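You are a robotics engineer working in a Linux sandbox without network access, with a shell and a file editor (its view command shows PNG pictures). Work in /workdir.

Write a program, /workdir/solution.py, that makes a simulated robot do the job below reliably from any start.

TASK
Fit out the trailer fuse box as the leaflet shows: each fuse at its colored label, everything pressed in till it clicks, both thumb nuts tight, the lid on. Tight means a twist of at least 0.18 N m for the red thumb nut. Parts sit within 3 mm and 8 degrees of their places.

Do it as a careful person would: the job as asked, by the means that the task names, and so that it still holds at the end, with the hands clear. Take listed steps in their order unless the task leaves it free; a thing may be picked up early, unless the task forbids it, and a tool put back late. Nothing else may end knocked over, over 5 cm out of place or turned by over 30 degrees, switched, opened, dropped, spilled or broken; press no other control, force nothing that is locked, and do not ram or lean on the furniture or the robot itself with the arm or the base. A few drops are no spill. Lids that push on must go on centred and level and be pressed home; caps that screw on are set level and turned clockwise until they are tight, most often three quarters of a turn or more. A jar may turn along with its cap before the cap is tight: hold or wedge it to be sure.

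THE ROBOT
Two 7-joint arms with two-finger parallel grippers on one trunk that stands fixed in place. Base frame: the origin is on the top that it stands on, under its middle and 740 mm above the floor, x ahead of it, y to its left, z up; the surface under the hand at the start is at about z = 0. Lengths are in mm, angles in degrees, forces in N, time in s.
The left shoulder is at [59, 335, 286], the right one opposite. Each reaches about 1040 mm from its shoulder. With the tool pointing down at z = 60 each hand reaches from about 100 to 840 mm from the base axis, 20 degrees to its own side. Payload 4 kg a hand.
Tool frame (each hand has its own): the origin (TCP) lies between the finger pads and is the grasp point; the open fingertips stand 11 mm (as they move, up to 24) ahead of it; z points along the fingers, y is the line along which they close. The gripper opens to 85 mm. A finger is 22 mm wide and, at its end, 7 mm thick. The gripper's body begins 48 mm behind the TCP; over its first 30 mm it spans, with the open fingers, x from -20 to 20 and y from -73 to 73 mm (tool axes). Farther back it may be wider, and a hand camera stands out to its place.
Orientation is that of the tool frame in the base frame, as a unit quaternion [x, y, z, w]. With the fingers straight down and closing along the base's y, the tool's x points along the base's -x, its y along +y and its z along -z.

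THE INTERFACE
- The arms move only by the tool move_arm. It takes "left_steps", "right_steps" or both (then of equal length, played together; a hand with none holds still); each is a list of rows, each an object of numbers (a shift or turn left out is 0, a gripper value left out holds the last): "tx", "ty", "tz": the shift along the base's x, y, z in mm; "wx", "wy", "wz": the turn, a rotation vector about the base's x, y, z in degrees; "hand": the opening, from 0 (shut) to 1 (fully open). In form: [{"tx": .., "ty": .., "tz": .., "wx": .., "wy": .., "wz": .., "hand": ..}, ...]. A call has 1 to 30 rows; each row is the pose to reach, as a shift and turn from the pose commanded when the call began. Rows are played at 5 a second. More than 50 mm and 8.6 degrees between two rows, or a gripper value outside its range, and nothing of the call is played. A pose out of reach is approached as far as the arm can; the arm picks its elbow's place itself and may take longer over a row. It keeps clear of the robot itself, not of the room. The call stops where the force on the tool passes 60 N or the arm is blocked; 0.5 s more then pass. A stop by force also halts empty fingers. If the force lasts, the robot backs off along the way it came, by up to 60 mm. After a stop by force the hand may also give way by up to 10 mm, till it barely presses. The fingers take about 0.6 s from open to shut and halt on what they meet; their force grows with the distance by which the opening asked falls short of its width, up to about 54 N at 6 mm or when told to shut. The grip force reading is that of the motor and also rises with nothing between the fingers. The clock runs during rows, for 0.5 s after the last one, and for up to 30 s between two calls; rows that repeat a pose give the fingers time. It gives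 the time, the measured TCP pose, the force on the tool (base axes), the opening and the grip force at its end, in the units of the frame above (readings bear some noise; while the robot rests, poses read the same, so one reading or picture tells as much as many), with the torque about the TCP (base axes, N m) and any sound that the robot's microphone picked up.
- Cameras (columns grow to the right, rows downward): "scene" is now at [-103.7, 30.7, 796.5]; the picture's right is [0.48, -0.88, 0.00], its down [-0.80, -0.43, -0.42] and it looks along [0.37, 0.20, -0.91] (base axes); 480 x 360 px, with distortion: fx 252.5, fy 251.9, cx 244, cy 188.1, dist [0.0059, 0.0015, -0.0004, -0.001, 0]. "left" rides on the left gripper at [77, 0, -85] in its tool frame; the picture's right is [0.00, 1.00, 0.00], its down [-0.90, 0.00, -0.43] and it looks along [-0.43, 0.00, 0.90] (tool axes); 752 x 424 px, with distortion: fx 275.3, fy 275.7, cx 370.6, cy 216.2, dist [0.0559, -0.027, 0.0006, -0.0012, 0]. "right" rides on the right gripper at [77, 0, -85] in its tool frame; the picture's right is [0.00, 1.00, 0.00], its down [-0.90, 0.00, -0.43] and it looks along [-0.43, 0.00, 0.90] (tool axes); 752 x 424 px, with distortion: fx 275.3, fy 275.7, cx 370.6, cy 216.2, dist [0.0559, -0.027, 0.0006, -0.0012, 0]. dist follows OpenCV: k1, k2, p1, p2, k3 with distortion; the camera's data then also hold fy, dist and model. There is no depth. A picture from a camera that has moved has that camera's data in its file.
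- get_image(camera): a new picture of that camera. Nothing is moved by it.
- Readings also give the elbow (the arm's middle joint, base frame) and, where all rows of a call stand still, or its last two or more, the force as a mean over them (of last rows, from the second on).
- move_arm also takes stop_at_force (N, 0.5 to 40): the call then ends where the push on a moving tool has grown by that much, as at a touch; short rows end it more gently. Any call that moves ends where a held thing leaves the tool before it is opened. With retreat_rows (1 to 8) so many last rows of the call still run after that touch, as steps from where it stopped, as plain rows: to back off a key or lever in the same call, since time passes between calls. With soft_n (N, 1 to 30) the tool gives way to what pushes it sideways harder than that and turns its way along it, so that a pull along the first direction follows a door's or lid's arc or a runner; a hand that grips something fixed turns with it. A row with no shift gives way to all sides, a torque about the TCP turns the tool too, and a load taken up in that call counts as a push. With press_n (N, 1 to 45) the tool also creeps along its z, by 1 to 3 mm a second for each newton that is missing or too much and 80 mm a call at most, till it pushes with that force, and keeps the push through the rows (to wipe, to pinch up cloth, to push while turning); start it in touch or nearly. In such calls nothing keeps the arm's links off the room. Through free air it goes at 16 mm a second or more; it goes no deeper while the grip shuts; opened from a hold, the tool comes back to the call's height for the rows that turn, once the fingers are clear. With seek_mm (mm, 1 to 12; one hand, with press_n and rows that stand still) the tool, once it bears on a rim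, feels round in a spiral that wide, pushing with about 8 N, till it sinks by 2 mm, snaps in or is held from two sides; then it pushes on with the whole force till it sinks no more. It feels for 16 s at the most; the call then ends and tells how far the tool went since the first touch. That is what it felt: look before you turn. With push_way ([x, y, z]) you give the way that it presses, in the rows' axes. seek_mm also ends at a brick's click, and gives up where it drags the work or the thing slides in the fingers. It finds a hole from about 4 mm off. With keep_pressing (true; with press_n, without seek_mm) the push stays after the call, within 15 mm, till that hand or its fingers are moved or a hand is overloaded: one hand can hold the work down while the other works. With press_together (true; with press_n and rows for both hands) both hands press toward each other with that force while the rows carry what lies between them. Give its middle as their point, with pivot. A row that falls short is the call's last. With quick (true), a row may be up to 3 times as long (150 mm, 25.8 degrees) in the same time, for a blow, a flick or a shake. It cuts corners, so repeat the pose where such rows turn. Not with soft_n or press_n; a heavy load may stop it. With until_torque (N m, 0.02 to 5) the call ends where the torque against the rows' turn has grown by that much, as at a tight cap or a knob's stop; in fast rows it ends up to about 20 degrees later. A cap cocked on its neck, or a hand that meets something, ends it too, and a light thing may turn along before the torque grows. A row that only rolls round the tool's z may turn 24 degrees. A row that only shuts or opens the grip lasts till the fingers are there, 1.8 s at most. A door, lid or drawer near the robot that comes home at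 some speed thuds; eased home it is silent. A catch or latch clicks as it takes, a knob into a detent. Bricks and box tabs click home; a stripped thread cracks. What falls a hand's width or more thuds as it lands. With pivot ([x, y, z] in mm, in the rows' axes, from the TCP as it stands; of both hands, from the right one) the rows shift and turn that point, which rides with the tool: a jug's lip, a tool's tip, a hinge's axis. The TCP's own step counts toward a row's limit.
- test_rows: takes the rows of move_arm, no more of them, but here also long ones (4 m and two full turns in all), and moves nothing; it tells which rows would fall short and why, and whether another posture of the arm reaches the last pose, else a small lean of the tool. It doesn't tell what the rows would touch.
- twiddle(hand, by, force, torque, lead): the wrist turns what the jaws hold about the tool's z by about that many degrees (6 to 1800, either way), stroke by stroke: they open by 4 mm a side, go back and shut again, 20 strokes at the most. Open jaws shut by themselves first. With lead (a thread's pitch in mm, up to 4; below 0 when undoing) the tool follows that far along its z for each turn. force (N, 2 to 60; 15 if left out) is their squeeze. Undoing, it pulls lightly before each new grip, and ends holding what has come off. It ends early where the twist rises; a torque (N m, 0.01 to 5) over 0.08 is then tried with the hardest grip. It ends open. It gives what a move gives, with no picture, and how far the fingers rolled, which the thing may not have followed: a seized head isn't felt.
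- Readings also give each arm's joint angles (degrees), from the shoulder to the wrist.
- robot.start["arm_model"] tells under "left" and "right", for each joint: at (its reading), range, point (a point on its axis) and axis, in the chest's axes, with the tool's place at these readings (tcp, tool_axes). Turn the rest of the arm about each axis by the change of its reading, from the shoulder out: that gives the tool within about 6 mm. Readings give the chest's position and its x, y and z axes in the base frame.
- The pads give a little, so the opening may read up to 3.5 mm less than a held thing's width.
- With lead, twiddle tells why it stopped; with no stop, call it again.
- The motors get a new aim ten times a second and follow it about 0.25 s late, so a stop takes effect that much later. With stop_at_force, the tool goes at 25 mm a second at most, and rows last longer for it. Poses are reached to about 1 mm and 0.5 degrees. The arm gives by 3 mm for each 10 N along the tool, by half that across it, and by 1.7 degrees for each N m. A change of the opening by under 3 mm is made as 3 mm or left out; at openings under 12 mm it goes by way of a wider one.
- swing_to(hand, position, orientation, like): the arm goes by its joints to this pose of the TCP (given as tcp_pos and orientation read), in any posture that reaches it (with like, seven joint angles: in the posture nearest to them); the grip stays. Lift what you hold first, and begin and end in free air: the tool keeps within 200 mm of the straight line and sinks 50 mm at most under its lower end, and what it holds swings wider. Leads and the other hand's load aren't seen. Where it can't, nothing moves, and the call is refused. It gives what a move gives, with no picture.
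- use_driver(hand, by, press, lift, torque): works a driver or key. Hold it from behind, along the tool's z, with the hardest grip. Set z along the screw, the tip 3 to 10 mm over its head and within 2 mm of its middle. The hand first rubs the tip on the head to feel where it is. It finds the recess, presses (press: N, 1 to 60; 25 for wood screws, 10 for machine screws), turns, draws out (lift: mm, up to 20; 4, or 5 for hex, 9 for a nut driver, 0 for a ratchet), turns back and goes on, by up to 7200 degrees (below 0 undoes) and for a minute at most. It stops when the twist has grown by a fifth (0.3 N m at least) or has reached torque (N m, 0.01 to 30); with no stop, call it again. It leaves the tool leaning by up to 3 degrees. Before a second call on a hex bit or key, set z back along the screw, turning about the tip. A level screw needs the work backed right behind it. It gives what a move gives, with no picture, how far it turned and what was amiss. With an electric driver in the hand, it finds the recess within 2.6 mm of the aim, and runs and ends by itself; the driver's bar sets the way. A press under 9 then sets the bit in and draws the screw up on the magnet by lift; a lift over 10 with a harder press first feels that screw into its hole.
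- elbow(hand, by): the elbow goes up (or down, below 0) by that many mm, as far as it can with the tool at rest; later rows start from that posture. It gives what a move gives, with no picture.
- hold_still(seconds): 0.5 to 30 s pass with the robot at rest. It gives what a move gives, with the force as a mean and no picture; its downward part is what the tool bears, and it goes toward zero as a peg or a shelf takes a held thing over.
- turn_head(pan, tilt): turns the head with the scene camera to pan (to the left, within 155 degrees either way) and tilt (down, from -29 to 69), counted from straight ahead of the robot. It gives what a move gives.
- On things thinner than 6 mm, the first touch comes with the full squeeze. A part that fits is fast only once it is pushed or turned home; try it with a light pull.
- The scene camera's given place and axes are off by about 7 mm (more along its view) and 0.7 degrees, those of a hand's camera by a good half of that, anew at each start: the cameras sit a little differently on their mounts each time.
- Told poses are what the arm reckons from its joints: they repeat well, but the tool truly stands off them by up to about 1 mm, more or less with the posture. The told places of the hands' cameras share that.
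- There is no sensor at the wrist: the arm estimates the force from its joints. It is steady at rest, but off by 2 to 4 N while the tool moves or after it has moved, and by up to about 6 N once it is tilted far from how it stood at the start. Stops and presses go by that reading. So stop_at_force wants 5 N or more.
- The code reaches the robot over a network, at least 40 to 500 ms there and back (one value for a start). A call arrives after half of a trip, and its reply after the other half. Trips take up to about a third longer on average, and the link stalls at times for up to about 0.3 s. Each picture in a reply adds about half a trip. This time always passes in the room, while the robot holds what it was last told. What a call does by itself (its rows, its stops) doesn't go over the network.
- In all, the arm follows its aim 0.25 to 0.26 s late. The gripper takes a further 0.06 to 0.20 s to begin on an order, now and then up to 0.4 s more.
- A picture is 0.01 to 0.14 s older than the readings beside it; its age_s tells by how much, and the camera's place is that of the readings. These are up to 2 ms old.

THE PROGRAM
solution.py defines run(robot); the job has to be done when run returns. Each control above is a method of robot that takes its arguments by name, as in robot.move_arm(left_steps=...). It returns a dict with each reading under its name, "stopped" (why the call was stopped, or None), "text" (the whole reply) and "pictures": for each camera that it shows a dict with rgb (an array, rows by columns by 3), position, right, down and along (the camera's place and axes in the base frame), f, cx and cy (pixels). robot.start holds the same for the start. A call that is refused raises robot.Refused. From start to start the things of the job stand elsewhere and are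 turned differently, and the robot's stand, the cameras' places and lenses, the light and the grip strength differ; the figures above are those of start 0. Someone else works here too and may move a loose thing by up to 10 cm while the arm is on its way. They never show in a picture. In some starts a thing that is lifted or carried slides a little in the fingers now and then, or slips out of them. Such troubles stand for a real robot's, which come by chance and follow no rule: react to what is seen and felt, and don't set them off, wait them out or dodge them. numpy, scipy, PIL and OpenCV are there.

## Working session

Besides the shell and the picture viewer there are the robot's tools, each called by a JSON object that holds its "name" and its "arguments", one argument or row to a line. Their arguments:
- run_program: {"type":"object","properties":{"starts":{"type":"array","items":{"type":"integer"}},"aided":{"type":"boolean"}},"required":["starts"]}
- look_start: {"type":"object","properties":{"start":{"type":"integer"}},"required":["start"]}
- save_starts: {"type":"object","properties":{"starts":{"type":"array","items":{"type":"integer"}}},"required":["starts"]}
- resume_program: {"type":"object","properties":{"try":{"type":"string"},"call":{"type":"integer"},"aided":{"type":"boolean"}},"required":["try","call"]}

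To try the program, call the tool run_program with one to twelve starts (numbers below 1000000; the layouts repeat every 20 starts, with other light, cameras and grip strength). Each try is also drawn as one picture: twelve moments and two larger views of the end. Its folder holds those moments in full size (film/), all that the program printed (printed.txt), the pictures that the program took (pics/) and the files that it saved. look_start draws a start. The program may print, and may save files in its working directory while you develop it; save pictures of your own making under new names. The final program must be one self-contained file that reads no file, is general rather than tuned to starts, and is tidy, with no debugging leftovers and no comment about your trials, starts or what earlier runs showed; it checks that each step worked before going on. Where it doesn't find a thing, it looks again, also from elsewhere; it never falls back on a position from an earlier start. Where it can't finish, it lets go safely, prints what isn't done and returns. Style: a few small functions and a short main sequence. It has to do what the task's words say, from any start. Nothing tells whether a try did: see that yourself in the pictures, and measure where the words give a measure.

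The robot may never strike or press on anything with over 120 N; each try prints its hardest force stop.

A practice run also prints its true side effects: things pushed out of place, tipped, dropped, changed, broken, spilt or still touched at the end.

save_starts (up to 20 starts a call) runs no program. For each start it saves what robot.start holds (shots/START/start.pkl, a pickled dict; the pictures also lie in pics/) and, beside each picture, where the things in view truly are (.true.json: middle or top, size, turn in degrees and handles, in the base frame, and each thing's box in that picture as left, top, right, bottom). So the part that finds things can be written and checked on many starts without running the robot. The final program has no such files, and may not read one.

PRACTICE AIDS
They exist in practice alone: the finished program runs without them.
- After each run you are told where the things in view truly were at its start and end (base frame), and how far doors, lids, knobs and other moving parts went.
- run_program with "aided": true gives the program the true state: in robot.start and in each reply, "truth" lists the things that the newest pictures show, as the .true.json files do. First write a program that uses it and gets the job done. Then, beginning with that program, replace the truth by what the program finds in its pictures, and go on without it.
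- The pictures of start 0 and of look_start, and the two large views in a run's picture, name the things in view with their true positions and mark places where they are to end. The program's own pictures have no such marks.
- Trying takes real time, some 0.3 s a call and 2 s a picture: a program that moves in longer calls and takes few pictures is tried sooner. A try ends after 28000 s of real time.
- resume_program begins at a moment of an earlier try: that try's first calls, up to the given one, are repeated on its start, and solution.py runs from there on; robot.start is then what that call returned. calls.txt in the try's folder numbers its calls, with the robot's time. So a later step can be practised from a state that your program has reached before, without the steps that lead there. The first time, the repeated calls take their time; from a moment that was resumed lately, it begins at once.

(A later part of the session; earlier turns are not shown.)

```bash
cd /workdir; echo ------; cat base.py; echo ------; cat explore.py; ls runs/009_start0
```

```text
------
import numpy as np, cv2, pickle
from scipy.spatial.transform import Rotation as Rot
np.set_printoptions(precision=1,suppress=True,linewidth=160)
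DOWN = Rot.from_quat([0,1,0,0]).as_matrix()
def rz(a): return Rot.from_euler('z',a,degrees=True).as_matrix()
def ry(a): return Rot.from_euler('y',a,degrees=True).as_matrix()
def rx(a): return Rot.from_euler('x',a,degrees=True).as_matrix()
SIGN={'left':np.array([-1,1,1,1,1,1,1]),'right':np.array([1,1,-1,1,-1,1,-1])}
SH={'left':np.array([60,330,286.]),'right':np.array([60,-330,286.])}
LIM=np.array([175,126,175,145,175,117,175])
def zyz(M):
    return np.degrees(np.stack([np.arctan2(M[...,1,2],M[...,0,2]),np.arccos(np.clip(M[...,2,2],-1,1)),np.arctan2(M[...,2,1],-M[...,2,0])],-1))
def postures(h,p,R):
    w=p-310*R[:,2]-SH[h]; d=np.linalg.norm(w); u=w/d
    if d>733 or d<240: return []
    q4=np.degrees(np.arccos((d*d-421**2-314**2)/(2*421*314))); al=np.arccos((421**2+d*d-314**2)/(2*421*d))
    side=np.cross([0,0,1],u); side/=np.linalg.norm(side); up=np.cross(u,side); out=[]
    for sw in range(-60,61,10):
        n=up*np.cos(np.radians(sw))+side*np.sin(np.radians(sw))
        z=u*np.cos(al)+n*np.sin(al); y=np.cross(n,u); U=np.c_[np.cross(y,z),y,z]
        a=zyz(U); b=zyz((U@ry(q4)).T@R@rz(180))
        for bb in (b,np.array([b[0]+180,-b[1],b[2]+180])):
            q=(np.r_[a,q4,bb]*SIGN[h]+180)%360-180
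            m=LIM-abs(q)
            if m.min()>2: out.append((abs(sw)/30+np.sum(np.maximum(0,20-m))/10+(bb[1]<0)*2,q))
    return [q for c,q in sorted(out,key=lambda t:t[0])]
class A:
    def __init__(s,robot):
        s.r=robot; s.last=robot.start; s.cmd={h:s.pose(h) for h in('left','right')}
    def pose(s,h):
        return np.array(s.last[h+'_tcp_pos'],float), Rot.from_quat(s.last[h+'_orientation']).as_matrix()
    def go(s,h,p=None,R=None,hand=None,step=45,hold=0,**kw):
        p0,R0=s.cmd[h]; p=p0 if p is None else np.array(p,float); R=R0 if R is None else R
        w=Rot.from_matrix(R@R0.T).as_rotvec(degrees=True)
        n=int(max(1,np.ceil(np.linalg.norm(p-p0)/step),np.ceil(np.linalg.norm(w)/8.3))); rows=[]
        for i in list(range(1,n+1))+[n]*hold:
            d=(p-p0)*i/n; ww=w*i/n
            row=dict(tx=d[0],ty=d[1],tz=d[2],wx=ww[0],wy=ww[1],wz=ww[2])
            if hand is not None: row['hand']=hand
            rows.append({k:float(v) for k,v in row.items()})
        s.last=s.r.move_arm(**{h+'_steps':rows},**kw)
        pp,RR=s.pose(h)
        s.cmd[h]=(pp,RR) if s.last['stopped'] else (p,R)
        if s.last['stopped']: print('STOP',s.last['stopped'],p,pp)
        return s.last
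    def rel(s,h,d=(0,0,0),n=1,hand=None,**kw):
        rows=[dict(tx=d[0]*i/n,ty=d[1]*i/n,tz=d[2]*i/n,**({} if hand is None else {'hand':hand})) for i in range(1,n+1)]
        s.last=s.r.move_arm(**{h+'_steps':[{k:float(v) for k,v in r.items()} for r in rows]},**kw)
        s.cmd[h]=s.pose(h) if kw or s.last['stopped'] else (s.cmd[h][0]+d,s.cmd[h][1]); return s.last
    def swing(s,h,p,R,verbose=False):
        p=np.array(p,float); qs=postures(h,p,R)
        for q in qs[:4]:
            try:
                t=s.last['clock']; q0=np.array(s.last[h+'_joint angles'])
                s.last=s.r.swing_to(hand=h,position=p.tolist(),orientation=Rot.from_matrix(R).as_quat().tolist(),like=q.tolist())
                pp,RR=s.pose(h)
                s.cmd[h]=(p,R)
                if verbose or s.last['stopped']: print('swing',h,'dt %.1f'%(s.last['clock']-t),'maxdq %.0f'%abs(q-q0).max(),s.last['stopped'],pp-p,Rot.from_matrix(RR@R.T).as_rotvec(degrees=True),np.array(s.last[h+'_joint angles'])-q)
                return True
            except s.r.Refused as e: print('refused',h,p,q,e)
        print('no posture',h,p); return False
    def pic(s,h,name):
        r=s.r.get_image(camera=h); pic=r['pictures'][h]
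        r=dict(s.last,**r); pickle.dump(r,open(name+'.pkl','wb'))
        cv2.imwrite(name+'.png',pic['rgb'][::-1,::-1,::-1] if h!='scene' else pic['rgb'][:,:,::-1])
        return r
    def look(s,h,target,dist,yaw=0,pitch=0,name=None,verbose=False):
        R=rz(yaw)@ry(pitch)@DOWN
        along=R@np.array([-0.43,0,0.903]); cam=np.array(target,float)-along*dist
        if s.swing(h,cam-R@np.array([77,0,-85.]),R,verbose) and name: s.pic(h,name)
    def say(s,h,tag=''):
        l=s.last
        print(tag,'t',l['clock'],np.array(l[h+'_tcp_pos']),'F',l[h+'_force'],'M',l[h+'_moment'],'w',l[h+'_gripper_width'],l[h+'_grasp_force'],[x[:150] for x in l['text'].split('\n') if not x.startswith(('left_','right_','chest','head','clock','left joints','right joints'))])
    def truth(s,h,near):
        r=s.pic(h,'t%d'%(s.last['clock']))
        for t in r['truth']:
            if np.linalg.norm(np.array(t['centre'][:2])-near)<25: print('   truth',t['name'],t['centre'],t['yaw'],t['tilt'],t['foot_top_z'])
    def err(s,h,tag=''):
        p,R=s.pose(h); print(tag,'err',(p-s.cmd[h][0]).round(2).tolist(),Rot.from_matrix(R@s.cmd[h][1].T).as_rotvec(degrees=True).round(2).tolist(),'F',s.last[h+'_force'],s.last[h+'_moment'],s.last.get('heard'))
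        LOG.append((tag,h,s.cmd[h],{k:v for k,v in s.last.items() if k not in('pictures','truth')})); pickle.dump(LOG,open('log.pk','wb'))
LOG=[]
def T(p=(0,0,0),R=np.eye(3)):
    M=np.eye(4); M[:3,:3]=R; M[:3,3]=p; return M
def frame(p,x,z):
    x=np.array(x,float);z=np.array(z,float); z/=np.linalg.norm(z); x=x-z*(x@z); x/=np.linalg.norm(x); return T(p,np.c_[x,np.cross(z,x),z])
inv=np.linalg.inv
------
def run(robot):
    import sys; sys.stdout=open('log.txt','w',buffering=1)
    a=A(robot)
    def go(h,M,**k): return a.go(h,M[:3,3],M[:3,:3],**k)
    def sw(h,M): return a.swing(h,M[:3,3],M[:3,:3])
    def cur(h): return T(*a.pose(h))
    a.swing('left',[300,350,300],rz(30)@DOWN)
    def job(name,P,G,width,top,w2,target,roll):
        go('right',T((0,0,90))@G,hand=(width+9)/85); a.pic('right',name+'0'); go('right',G,step=25,hold=2); a.err('right','at')
        a.go('right',hand=0,hold=1); a.say('right','grip'); a.rel('right',(0,0,150),4); a.pic('right',name+'1')
        inh=inv(G)@P
        c=np.sqrt(.5); zg=np.array([0,c,-c]); ax=np.array([0,c,c])
        H=frame([290,0,230],ax*np.sign(inh[0,2]),zg); sw('right',H); PH=H@inh
        tk=PH@T((0,0,top),rz(roll)@DOWN)
        a.go('left',hand=(w2+14)/85)
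        sw('left',tk@T((0,0,-60))); a.pic('left',name+'2'); a.pic('right',name+'2r')
        d=tk[:3,2]*60; print(robot.test_rows(left_steps=[dict(tx=d[0],ty=d[1],tz=d[2])])['text'])
        go('left',tk,step=20,hold=2); a.err('left','in'); a.pic('left',name+'3'); a.pic('right',name+'3r'); a.pic('scene',name+'3s')
        a.go('left',hand=0,hold=1); a.say('left','took'); a.say('right','gave')
        a.go('right',hand=(width+14)/85,hold=1); go('right',H@T((0,0,-70))); a.say('left','alone'); a.pic('left',name+'4')
        a.swing('right',[330,-250,250],DOWN)
        I=T(target)@inv(inv(tk)@PH); sw('left',T((0,0,80))@I); go('left',T((0,0,22))@I,hold=2); a.err('left','over'); a.pic('left',name+'5')
        a.rel('left',(0,0,-26),9,stop_at_force=6); a.say('left','touch'); print('body bottom',(cur('left')@inv(tk)@PH)[:3,3])
        for i in range(5):
            a.go('left',a.cmd['left'][0]+[0,0,-2.5],hold=2); a.err('left','press')
            if abs(a.last['left_force'][2])>42: break
        print('body bottom',(cur('left')@inv(tk)@PH)[:3,3])
        a.go('left',a.pose('left')[0]); a.go('left',hand=(w2+10)/85,hold=1); a.rel('left',(0,0,80),2); a.truth('left',np.array(target[:2]))
        a.swing('left',[300,350,300],rz(30)@DOWN)
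    P=frame([424.5,-67.3,13.5],[0,1,0],[-1,0,0]); job('r',P,T([415.5,-68.8,29],DOWN),31,27-13+22.3,28,[296.85,270.45-26,35],0)
    P=frame([414.5,-130,13.5],[0,-1,0],rz(-4)@[1,0,0]); job('f',P,T([418.5,-128.8,29],rz(-4)@DOWN),31,31-14+22.3,26,[296.85,270.45+26,35],0)
    # fuse: grip lengthwise, set down in the clear
    G=T([412,-8,23.2],rz(-2)@DOWN); go('right',T((0,0,90))@G,hand=42/85); go('right',G,step=25,hold=2); a.go('right',hand=0,hold=1); a.say('right','long grip'); a.rel('right',(0,0,70),2); a.pic('right','l0')
    G2=T([480,-250,23.8],rz(-90)@DOWN); go('right',T((0,0,70))@G2); go('right',G2,step=25,hold=2); a.go('right',hand=.5,hold=1); a.rel('right',(0,0,80),2); a.truth('right',np.array([480,-250]))
    P=T((0,0,-.6))@G2@inv(G)@frame([410.5,-12.3,4],[0,0,1],rz(-2)@[0,1,0]); print(P)
    job('b',P,T(P[:3,3]+P[:3,2]*9+[0,0,19.3],DOWN),29,21-11+23.6,9,[243.8,190.45,35],0)
    # compliance on the table
    for h,p,yaw in(('right',[480,-250],0),('right',[300,-450],0),('right',[130,200],-60),('left',[330,460],60)):
        if h=='left': a.swing('right',[330,-250,250],DOWN)
        if p[1]==200: a.swing('left',[300,550,300],rz(60)@DOWN)
        a.go(h,[*a.cmd[h][0][:2],200],hand=0); a.swing(h,[*p,200],rz(yaw)@DOWN); a.go(h,[*p,30]); a.err(h,'free'); a.go(h,hold=2); a.err(h,'free')
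        a.go(h,[p[0]+.6,p[1]-.6,27],hold=1); a.err(h,'free')
        for z in(20,16,13): a.go(h,[*p,z],hold=2,step=2); a.err(h,'table')
        a.go(h,[*p,200])
    a.swing('left',[330,60,150],rz(90)@DOWN); a.go('left',hand=.45)
    a.look('right',[330,60,200],230,-270,-50,'side0'); a.go('left',hand=.2,hold=1); a.pic('right','side1'); a.go('left',R=DOWN); a.pic('right','side2')
b0.pkl
b0.png
b1.pkl
b1.png
b2.pkl
b2.png
b2r.pkl
b2r.png
b3.pkl
b3.png
b3r.pkl
b3r.png
b3s.pkl
b3s.png
b4.pkl
b4.png
b5.pkl
b5.png
calls.txt
f0.pkl
f0.png
f1.pkl
f1.png
f2.pkl
f2.png
f2r.pkl
f2r.png
f3.pkl
f3.png
f3r.pkl
f3r.png
f3s.pkl
f3s.png
f4.pkl
f4.png
f5.pkl
f5.png
film
film.png
l0.pkl
l0.png
log.pk
log.txt
pics
printed.txt
r0.pkl
r0.png
r1.pkl
r1.png
r2.pkl
r2.png
r2r.pkl
r2r.png
r3.pkl
r3.png
r3r.pkl
r3r.png
r3s.pkl
r3s.png
r4.pkl
r4.png
r5.pkl
r5.png
side1.pkl
side1.png
side2.pkl
side2.png
solution.py
t167.pkl
t167.png
t199.pkl
t199.png
t281.pkl
t281.png
t71.pkl
t71.png
```

```bash
cd /workdir; cat dev/geo.py; echo ------; cat dev/ef.py; echo -----; cat tmp/mont.py; ls shots/0 shots/0/pics; cat shots/0/pics/000_scene.true.json | head -c 5000
```

```text
import numpy as np, cv2, pickle, glob
from scipy.spatial.transform import Rotation as Rot
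from scipy.optimize import least_squares
class Cam:
    def __init__(s,pic,corr=np.zeros(6)):
        s.rgb=pic['rgb']; R=np.array([pic['right'],pic['down'],pic['along']]).T
        u,_,vt=np.linalg.svd(R); s.R0=u@vt; s.p0=np.array(pic['position'],float)
        s.K=np.array([[pic['f'],0,pic['cx']],[0,pic['fy'],pic['cy']],[0,0,1]]); s.d=np.array(pic['dist'],float)
        s.set(corr)
    def set(s,c):
        s.p=s.p0+s.R0@c[:3]; s.R=s.R0@Rot.from_rotvec(c[3:],degrees=True).as_matrix(); return s
    def proj(s,P):
        q=(np.asarray(P,float)-s.p)@s.R; z=np.maximum(q[...,2],1e-3); x=q[...,0]/z; y=q[...,1]/z
        r=np.minimum(x*x+y*y,2.6); k1,k2,p1,p2,k3=s.d; g=1+r*(k1+r*(k2+r*k3))
        xd=x*g+2*p1*x*y+p2*(r+2*x*x); yd=y*g+p1*(r+2*y*y)+2*p2*x*y
        return np.stack([s.K[0,0]*xd+s.K[0,2],s.K[1,1]*yd+s.K[1,2]],-1)
    def ray(s,uv):
        n=cv2.undistortPoints(np.asarray(uv,float).reshape(-1,1,2),s.K,s.d).reshape(-1,2)
        d=np.c_[n,np.ones(len(n))]@s.R.T; return d/np.linalg.norm(d,axis=1)[:,None]
    def ortho(s,x0,x1,y0,y1,z,k):
        xs=x1-(np.arange(int((x1-x0)*k))+.5)/k; ys=y1-(np.arange(int((y1-y0)*k))+.5)/k
        X,Y=np.meshgrid(xs,ys,indexing='ij'); uv=s.proj(np.stack([X,Y,np.full_like(X,z)],-1)).astype(np.float32)
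        return cv2.remap(s.rgb,uv[...,0],uv[...,1],cv2.INTER_CUBIC)
def load(f):
    r=pickle.load(open(f,'rb')); h=list(r['pictures'])[0]; return h,r['pictures'][h],r
------
from geo import *
def logim(c):
    if not hasattr(c,'L'): c.L=cv2.GaussianBlur(np.sqrt(c.rgb.astype(np.float32)+8),(0,0),.6)
    return c.L
def rect(cx,cy,z,sx,sy):
    P=np.array([[cx+a*sx/2,cy+b*sy/2,z] for a,b in((-1,-1),(1,-1),(1,1),(-1,1))]); return [(P[i],P[(i+1)%4]) for i in range(4)]
def circ(cx,cy,z,r,n=12):
    a=np.arange(n+1)*2*np.pi/n; r=r*(1+(1-np.cos(np.pi/n))*.6); P=np.c_[cx+r*np.cos(a),cy+r*np.sin(a),np.full(n+1,z)]; return [(P[i],P[i+1]) for i in range(n)]
def hidden(cam,P,boxes):
    d=P-cam; out=np.zeros(len(P),bool)
    for lo,hi in boxes:
        with np.errstate(all='ignore'):
            a=(np.array(lo)+.3-cam)/d; b=(np.array(hi)-.3-cam)/d
        t0=np.minimum(a,b).max(1); t1=np.maximum(a,b).min(1); out|=(t0<t1)&(t0<.995)&(t1>0)
    return out
def fingers(c,uv):
    u=abs(uv[:,0]-370);v=uv[:,1]
    return ((v>245)&(u>65)&(u<125+(v-245)*1.3))|(v>400)|(uv[:,0]<6)|(uv[:,0]>745)|(v<6)
def measure(c,S,boxes,r,mask=True):
    t=np.linspace(.15,.85,9); P=S[:,0,None]+(S[:,1]-S[:,0])[:,None]*t[:,None]
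    uv=c.proj(P); ok=~(hidden(c.p,P.reshape(-1,3),boxes)|(fingers(c,uv.reshape(-1,2)) if mask else False)).reshape(-1,9)
    ok=ok.all(1)&(np.linalg.norm(P[:,4]-c.p,axis=1)<330)&((P[:,4]-c.p)@c.R[:,2]>50)
    tg=uv[:,-1]-uv[:,0]; tg/=np.linalg.norm(tg,axis=1)[:,None]+1e-9; n=np.c_[-tg[:,1],tg[:,0]]
    o=np.arange(-r-.5,r+.51,.25); q=(uv[:,:,None]+n[:,None,None]*o[:,None]).astype(np.float32).reshape(-1,len(o),2)
    v=cv2.remap(logim(c),q[...,0],q[...,1],cv2.INTER_CUBIC).reshape(len(S),9,len(o),3).mean(1)
    g=np.linalg.norm(v[:,4:]-v[:,:-4],axis=2); oo=o[2:-2]
    pk=np.zeros_like(g); pk[:,1:-1]=g[:,1:-1]*((g[:,1:-1]>=g[:,2:])&(g[:,1:-1]>=g[:,:-2]))
    k=np.argmax(pk*np.exp(-.5*(oo/(r*.6))**2),1); s=pk[np.arange(len(S)),k]; ok&=s>.3
    return np.where(ok)[0],(uv[:,4]+n*oo[k][:,None])[ok],n[ok],np.minimum(s[ok],1.5)/1.5
def fit(model,par,views,cal,rs=(5,3,2,1.5),free=None,fitcal=True,shift=False):
    keys=[k for k in par if free is None or k in free]; x=np.r_[[par[k] for k in keys],cal['left'],cal['right'],np.zeros(3*len(views) if shift else 0)]; x0=x.copy(); nk=len(keys)
    def setup(x):
        for i,(h,c) in enumerate(views):
            c.set(x[nk:nk+6] if h=='left' else x[nk+6:nk+12])
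            if shift: c.p=c.p+x[nk+12+3*i:nk+15+3*i]
        S,B=model(dict(par,**dict(zip(keys,x)))); return np.array(S),B
    for r in rs:
        S,B=setup(x); M=[measure(c,S,B,r) for h,c in views]
        def res(x):
            S,_=setup(x); mid=S.mean(1)
            return np.concatenate([((c.proj(mid[i])-uv)*n).sum(1)*w for (h,c),(i,uv,n,w) in zip(views,M)]+[(x-x0)[:nk]*.03,(x-x0)[nk:nk+12]*(.01 if fitcal else 50),x[nk+12:]*2])
        s=least_squares(res,x,loss='cauchy',f_scale=.4,max_nfev=12); x=s.x
    setup(x); print('n',len(s.fun),'med',np.median(abs(s.fun)).round(3))
    if shift: print('shift rms',x[nk+12:].reshape(-1,3).std(0).round(2))
    return dict(par,**dict(zip(keys,x[:nk].round(2).tolist()))),{'left':x[nk:nk+6],'right':x[nk+6:nk+12]}
def draw(c,S,B,k=3,crop=None):
    im=cv2.resize(np.ascontiguousarray((255*(c.rgb[:,:,::-1]/255.)**.7).astype(np.uint8)),None,fx=k,fy=k,interpolation=cv2.INTER_CUBIC); S=np.array(S)
    P=(S[:,0,None]+(S[:,1]-S[:,0])[:,None]*np.linspace(0,1,12)[:,None]).reshape(-1,3); P=P[~hidden(c.p,P,B)]
    uv=(c.proj(P)+.5)*k-.5
    for u in uv: cv2.circle(im,tuple(np.round(u).astype(int).tolist()),1,(255,0,255),-1) if abs(u).max()<5000 else 0
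    if crop is not None:
        m=((c.proj(np.array(crop[0],float))+.5)*k).astype(int); w,h=crop[1]; im=cv2.copyMakeBorder(im,h,h,w,w,0)[m[1]+h//2:m[1]+h//2+h,m[0]+w//2:m[0]+w//2+w]
    return im[::-1,::-1]
def V(names):
    o=[]
    for n in names:
        try: h,p,_=load('../runs/%s.pkl'%n); o.append((h,Cam(p)))
        except FileNotFoundError: pass
    return o
-----
import sys,cv2,numpy as np
out=sys.argv[1]; cols=int(sys.argv[2]); sc=float(sys.argv[3])
ims=[cv2.imread(f) for f in sys.argv[4:]]
H=max(i.shape[0] for i in ims); W=max(i.shape[1] for i in ims)
ims=[cv2.copyMakeBorder(i,0,H-i.shape[0],0,W-i.shape[1],0) for i in ims]
ims=[cv2.resize(i,None,fx=sc,fy=sc,interpolation=cv2.INTER_CUBIC if sc>1 else cv2.INTER_AREA) for i in ims]
while len(ims)%cols: ims.append(np.zeros_like(ims[0]))
cv2.imwrite(out,np.vstack([np.hstack(ims[i:i+cols]) for i in range(0,len(ims),cols)]))
shots/0:
pics
start.pkl

shots/0/pics:
000_left.json
000_left.png
000_left.true.json
000_right.json
000_right.png
000_right.true.json
000_scene.json
000_scene.png
000_scene.true.json
{"time_s": 0.0, "things": [{"name": "main fuse", "centre": [207.0, -10.0, 29.0], "size": [22.0, 82.0, 13.0], "yaw": 0.0, "tilt": 0, "foot_top_z": [22.0, 35.0], "box": [293, 211, 319, 227]}, {"name": "green blade fuse", "centre": [260.0, -116.0, 27.0], "size": [29.0, 9.0, 33.0], "yaw": -90.0, "tilt": 0, "foot_top_z": [10.0, 43.0], "box": [338, 215, 350, 223]}, {"name": "yellow blade fuse", "centre": [305.0, -70.0, 27.0], "size": [29.0, 9.0, 33.0], "yaw": -90.0, "tilt": 0, "foot_top_z": [10.0, 43.0], "box": [330, 197, 341, 205]}, {"name": "circuit breaker", "centre": [305.0, -162.0, 32.0], "size": [29.0, 9.0, 43.0], "yaw": -90.0, "tilt": 0, "foot_top_z": [10.0, 53.0], "box": [357, 209, 370, 218]}, {"name": "orange blade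 fuse", "centre": [347.0, 69.0, 5.0], "size": [29.0, 9.0, 33.0], "yaw": 92.0, "tilt": 90, "foot_top_z": [0.0, 9.0], "box": [294, 171, 305, 182]}, {"name": "blue blade fuse", "centre": [410.0, -9.0, 5.0], "size": [29.0, 9.0, 33.0], "yaw": 178.0, "tilt": 90, "foot_top_z": [0.0, 9.0], "box": [322, 167, 332, 174]}, {"name": "red blade fuse", "centre": [260.0, -24.0, 27.0], "size": [29.0, 9.0, 33.0], "yaw": -90.0, "tilt": 0, "foot_top_z": [10.0, 43.0], "box": [311, 202, 322, 210]}, {"name": "orange blade fuse", "centre": [305.0, 22.0, 27.0], "size": [29.0, 9.0, 33.0], "yaw": -90.0, "tilt": 0, "foot_top_z": [10.0, 43.0], "box": [305, 185, 314, 193]}, {"name": "yellow blade fuse", "centre": [260.0, -70.0, 27.0], "size": [29.0, 9.0, 33.0], "yaw": -90.0, "tilt": 0, "foot_top_z": [10.0, 43.0], "box": [325, 208, 336, 217]}, {"name": "green blade fuse", "centre": [305.0, -116.0, 27.0], "size": [29.0, 9.0, 33.0], "yaw": -90.0, "tilt": 0, "foot_top_z": [10.0, 43.0], "box": [343, 203, 354, 212]}, {"name": "circuit breaker", "centre": [260.0, -162.0, 32.0], "size": [29.0, 9.0, 43.0], "yaw": -90.0, "tilt": 0, "foot_top_z": [10.0, 53.0], "box": [353, 221, 365, 230]}, {"name": "plug-in relay", "centre": [385.0, -240.0, 14.0], "size": [28.0, 31.0, 39.0], "yaw": -127.0, "tilt": 90, "foot_top_z": [0.0, 28.0], "box": [382, 199, 398, 212]}, {"name": "turn signal flasher", "centre": [423.0, -130.0, 14.0], "size": [28.0, 31.0, 43.0], "yaw": -4.0, "tilt": 91, "foot_top_z": [0.0, 28.0], "box": [356, 176, 369, 190]}, {"name": "plug-in relay", "centre": [417.0, -69.0, 14.0], "size": [28.0, 31.0, 39.0], "yaw": -15.0, "tilt": 90, "foot_top_z": [0.0, 28.0], "box": [338, 171, 350, 183]}, {"name": "plug-in relay", "centre": [398.0, 166.0, 14.0], "size": [28.0, 31.0, 39.0], "yaw": -31.0, "tilt": 90, "foot_top_z":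 [0.0, 28.0], "box": [274, 148, 286, 160]}, {"name": "red thumb nut", "centre": [207.0, -100.0, 32.0], "size": [27.0, 27.0, 19.0], "yaw": -90.0, "tilt": 0, "foot_top_z": [22.0, 41.0], "box": [328, 227, 338, 236]}]}
```

```bash
cd /workdir/runs/009_start0; cat log.txt | cut -c1-330; python ../../tmp/mont.py ../../tmp/m.png 2 1 b0.png b1.png b2.png b2r.png b3.png b3r.png
```

```text
at err [0.0, -0.7, 0.3] [0.11, 0.0, 0.0] F [-1.0, 0.0, 0.5] [0.0, -0.33, 0.12] None
grip t 14.2 [415.6 -69.5  29.6] F [-1.6, -0.4, 2.5] M [0.02, -0.35, 0.11] w 30.4 53.9 []
every row is in reach
in err [-0.2, 0.14, -0.34] [-0.03, 0.0, 0.0] F [1.6, -0.1, 0.5] [-0.17, 0.13, -0.09] None
took t 45.8 [291.4  30.6 238. ] F [1.5, 1.5, 0.5] M [-0.49, 0.06, -0.22] w 28.1 53.9 []
gave t 45.8 [290.2   0.3 229.6] F [-0.3, -1.3, -0.6] M [0.24, 0.12, 0.41] w 30.4 53.6 []
alone t 48.7 [291.3  30.4 237.9] F [1.3, -0.1, 0.5] M [-0.09, 0.03, -0.01] w 28.1 53.4 []
refused left [296.9 244.4 151.3] [-24.8  10.6 -50.9 133.4  12.7  40.6 144.7] it found no way there; nothing moved
refused left [296.9 244.4 151.3] [ 19.9   7.1   0.  133.4   0.   39.5 160.1] it found no way there; nothing moved
refused left [296.9 244.4 151.3] [-39.6  17.2 -72.  133.4  24.   43.7 130.6] it found no way there; nothing moved
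refused left [296.9 244.4 151.3] [-44.2  24.4 -83.  133.4  33.2  48.5 118.4] it found no way there; nothing moved
no posture left [296.9 244.4 151.3]
over err [-0.45, 0.05, -0.4] [0.0, -0.11, -0.0] F [1.1, 1.7, -0.5] [-0.39, 0.17, 0.21] None
touch t 59.9 [296.9 244.5  79.4] F [0.5, 0.0, -1.2] M [-0.15, -0.08, 0.1] w 28.1 53.3 ["stopped in row 7 (left hand): the force on the tool changed by as much as was asked; the commanded pose now lies on the row's line, as far along as th"]
body bottom [297.  244.4  43.1]
press err [0.1, 0.0, 2.5] [0.0, 0.11, -0.0] F [-1.4, 0.2, 5.4] [-0.12, -0.02, 0.11] None
press err [0.2, 0.0, 3.4] [-0.11, 0.11, -0.0] F [-1.0, -0.3, 6.6] [-0.09, 0.02, 0.17] None
press err [0.1, -0.2, 5.1] [-0.11, 0.11, -0.11] F [-2.0, -0.2, 12.6] [-0.06, 0.08, 0.14] None
press err [0.2, -0.2, 6.5] [-0.11, 0.23, -0.11] F [-3.1, 0.1, 19.1] [0.0, 0.06, 0.18] None
press err [0.1, -0.1, 8.7] [-0.23, 0.23, -0.12] F [-3.5, 0.0, 24.0] [-0.01, 0.13, 0.26] None
body bottom [296.9 244.2  39.3]
   truth plug-in relay [296.0, 244.0, 47.0] -90.0 0 [27.0, 67.0]
at err [0.5, 0.6, -0.9] [0.23, -0.12, 0.22] F [-0.7, -0.4, 1.0] [-0.01, -0.08, 0.09] None
grip t 95.4 [ 419.  -128.1   28.2] F [-0.6, -0.4, 1.3] M [0.0, -0.07, 0.1] w 30.4 53.9 []
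every row is in reach
in err [0.42, 0.11, -0.37] [-0.03, 0.04, 0.11] F [1.7, 0.8, -0.9] [-0.43, 0.13, -0.23] None
took t 132.2 [291.9  35.8 244.2] F [2.0, 0.4, 0.9] M [-0.72, 0.14, -0.42] w 27.7 54.2 []
gave t 132.2 [290.2   0.4 229.5] F [0.4, -0.2, -3.3] M [0.4, 0.19, 0.51] w 30.4 53.4 []
alone t 135.3 [291.9  36.  243.6] F [1.0, 1.2, 0.0] M [-0.26, 0.0, -0.09] w 27.7 53.7 []
refused left [296.9 296.4 154.3] [-45.1   9.3 -59.5 135.   12.3  40.9 156.6] it found no way there; nothing moved
refused left [296.9 296.4 154.3] [-57.3  16.3 -78.1 135.   23.2  44.  142.5] it found no way there; nothing moved
over err [0.05, -0.05, 0.1] [-0.0, 0.0, 0.11] F [0.4, 1.4, -0.6] [-0.28, 0.04, -0.02] None
touch t 155.8 [297.2 296.5  76.8] F [1.5, -0.2, 0.2] M [-0.21, 0.2, 0.06] w 27.7 53.7 ["stopped in row 9 (left hand): the force on the tool changed by as much as was asked; the commanded pose now lies on the row's line, as far along as th"]
body bottom [297.2 296.6  37.5]
press err [0.3, 0.0, 2.4] [-0.11, -0.11, -0.0] F [0.9, -0.3, 6.7] [-0.19, 0.18, 0.09] None
press err [0.5, -0.1, 4.8] [-0.11, -0.23, 0.11] F [0.5, 0.3, 18.1] [-0.17, 0.22, 0.08] None
press err [0.5, -0.1, 7.2] [-0.11, -0.11, 0.11] F [-0.3, 0.1, 25.5] [-0.2, 0.28, 0.06] None
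press err [0.1, -0.3, 8.3] [-0.23, -0.23, -0.0] F [-1.5, -3.5, 33.9] [-0.09, 0.2, 0.05] snap
press err [0.2, -0.3, 10.8] [-0.34, -0.11, -0.0] F [-3.1, -1.7, 41.3] [-0.13, 0.25, 0.02] None
body bottom [297.5 296.   35.8]
   truth turn signal flasher [296.0, 296.0, 45.0] -90.0 0 [23.0, 66.0]
long grip t 190.8 [412.4  -8.2  24.6] F [0.7, -0.4, 4.3] M [0.11, -0.06, 0.19] w 32.8 53.6 []
   truth blue blade fuse [480.0, -248.0, 5.0] 90.0 90 [0.0, 9.0]
[[   0.     0.     1.   475.7]
 [   0.    -1.     0.  -248.7]
 [   1.     0.     0.     4. ]
 [   0.     0.     0.     1. ]]
at err [-0.45, -0.25, -0.2] [0.34, 0.23, -0.23] F [1.9, 0.6, 0.7] [-0.06, 0.15, 0.17] None
grip t 207.4 [ 484.3 -248.7   24. ] F [3.1, -0.1, 1.3] M [0.08, 0.29, 0.11] w 28.9 53.6 []
every row is in reach
in err [0.8, 3.46, 2.55] [-0.26, -0.12, 0.14] F [0.1, 9.8, 9.9] [-0.27, 0.08, -0.09] None
took t 241.0 [288.6  34.6 236.4] F [-2.3, 10.3, 9.5] M [-0.15, 0.15, -0.14] w 0.0 43.7 []
gave t 241.0 [292.   -4.8 225.3] F [2.7, -11.0, -9.1] M [-0.26, -0.15, 0.09] w 28.9 54.1 []
STOP stopped in row 1 (left hand): the held thing left the tool; the commanded pose is now the measured one [290.   0. 230.] [290.1   0.3 230.1]
alone t 243.4 [289.6  31.1 233. ] F [2.0, 0.1, -0.3] M [-0.18, 0.25, -0.21] w 0.0 42.4 []
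over err [0.3, 0.25, 0.0] [-0.11, 0.0, -0.11] F [-0.3, 1.1, 0.3] [-0.4, -0.05, 0.0] None
touch t 271.2 [243.9 190.3  63.9] F [-1.4, 0.5, 0.4] M [-0.26, -0.18, -0.02] w 0.0 42.4 []
body bottom [243.9 190.2  30.3]
press err [0.3, -0.3, 2.3] [-0.11, 0.0, 0.0] F [-0.8, 0.4, 5.1] [-0.29, -0.04, 0.02] None
press err [0.3, -0.3, 4.8] [0.0, 0.0, 0.0] F [-2.2, 1.4, 12.7] [-0.27, -0.03, 0.02] None
press err [0.3, -0.3, 7.3] [0.0, 0.0, 0.0] F [-2.9, 2.1, 21.9] [-0.25, 0.03, 0.01] None
press err [0.3, -0.3, 9.8] [0.0, 0.0, 0.0] F [-3.4, 2.7, 27.7] [-0.24, 0.04, 0.02] None
press err [0.3, -0.3, 12.3] [-0.0, -0.11, 0.0] F [-4.1, 3.3, 36.9] [-0.23, 0.09, 0.03] None
body bottom [244.3 189.9  30.1]
free err [-0.5, -0.2, 0.1] [0.0, 0.23, -0.11] F [1.0, -1.2, 1.5] [0.05, -0.11, 0.25] None
free err [0.3, 0.4, 0.1] [0.0, 0.11, -0.11] F [0.4, -1.1, 1.1] [-0.02, -0.18, 0.21] None
free err [0.1, 0.0, -0.1] [0.0, 0.11, -0.11] F [0.6, -1.2, 1.4] [-0.07, -0.11, 0.23] None
table err [0.8, -0.2, 3.9] [0.0, -0.11, -0.11] F [-0.8, -1.9, 10.7] [0.08, -0.18, 0.13] None
table err [0.8, -0.1, 7.9] [0.0, -0.11, -0.11] F [-3.0, -2.4, 19.5] [0.08, -0.11, 0.12] None
table err [0.8, -0.1, 10.9] [-0.11, -0.11, -0.11] F [-4.7, -2.8, 26.2] [0.05, -0.03, 0.11] None
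free err [0.1, 0.0, -0.5] [0.0, 0.11, 0.23] F [0.6, 1.7, 2.8] [-0.28, -0.04, 0.24] None
free err [0.1, -0.1, -0.1] [-0.11, 0.11, 0.23] F [0.8, 1.5, 3.0] [-0.28, -0.03, 0.25] None
free err [0.1, -0.4, 0.3] [-0.11, 0.11, 0.23] F [0.1, 1.7, 2.3] [-0.32, -0.05, 0.25] None
table err [0.0, 0.0, 0.1] [-0.11, 0.11, 0.23] F [0.6, 0.2, 2.5] [-0.16, -0.04, 0.07] None
table err [-0.1, 0.6, 0.0] [-0.11, 0.11, 0.23] F [0.3, 1.4, 3.0] [-0.32, -0.09, 0.09] None
table err [0.1, 0.8, 0.2] [-0.11, 0.11, 0.23] F [0.5, 2.1, 3.1] [-0.47, -0.09, 0.02] None
refused right [130. 200. 200.] [82.5 35.4  0.  76.9  0.  67.7 37.5] it found no way there; nothing moved
refused right [130. 200. 200.] [ 73.5  36.2 -15.8  76.9   9.9  68.3  29.9] it found no way there; nothing moved
refused right [130. 200. 200.] [91.4 36.2 15.8 76.9 -9.9 68.3 45.1] it found no way there; nothing moved
refused right [130. 200. 200.] [ 65.5  38.2 -30.6  76.9  19.6  70.1  22.6] it found no way there; nothing moved
no posture right [130. 200. 200.]
free err [73.5, -280.2, 73.0] [-0.23, 0.0, 0.23] F [-0.3, -0.7, -0.6] [0.01, -0.26, 0.07] None
free err [73.7, -280.3, 73.1] [0.0, 0.11, 0.23] F [-0.4, -0.8, -0.6] [0.02, -0.28, 0.06] None
free err [73.8, -280.6, 73.4] [-0.11, 0.11, 0.23] F [0.2, 0.3, -0.3] [-0.14, -0.16, 0.16] None
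table err [73.9, -280.5, 73.3] [-0.11, 0.11, 0.23] F [0.6, 0.1, 0.1] [-0.1, -0.07, 0.1] None
table err [73.0, -280.8, 73.2] [-0.11, 0.11, 0.23] F [1.2, -0.1, 0.6] [-0.11, -0.05, 0.1] None
table err [73.3, -280.5, 73.7] [-0.11, 0.11, 0.23] F [1.9, -1.0, 1.0] [0.01, 0.03, 0.09] None
free err [-0.4, 0.1, -0.5] [-0.02, 0.26, 0.0] F [1.5, 0.3, 0.0] [-0.12, 0.24, 0.08] None
free err [-0.3, 0.2, 0.0] [0.1, 0.06, 0.0] F [1.8, 0.3, 0.1] [-0.11, 0.28, 0.1] None
free err [-0.6, -0.5, -0.3] [0.1, 0.06, 0.0] F [1.9, 0.6, 0.9] [-0.18, 0.28, 0.14] None
table err [0.2, -0.2, 4.0] [0.1, 0.06, 0.0] F [0.0, 0.3, 11.4] [-0.33, 0.11, 0.1] None
table err [0.2, -0.2, 8.0] [0.1, 0.06, 0.0] F [-1.6, -0.2, 21.9] [-0.37, 0.14, 0.1] None
table err [0.2, -0.2, 10.9] [0.0, 0.0, 0.0] F [-2.7, -0.7, 29.9] [-0.39, 0.18, 0.1] None
refused right [330.  -48.1 262.1] [  9.4   9.7   0.  130.1 -67.   55.2 -50.9] it found no way there; nothing moved
refused right [330.  -48.1 262.1] [-27.   12.5 -42.5 130.1 -62.2  46.2 -56.4] it found no way there; nothing moved
refused right [330.  -48.1 262.1] [ 45.8  12.5  42.5 130.1 -70.5  64.4 -46.8] it found no way there; nothing moved
refused right [330.  -48.1 262.1] [-43.4  18.5 -65.1 130.1 -55.2  37.7 -64.1] it found no way there; nothing moved
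no posture right [330.  -48.1 262.1]
```

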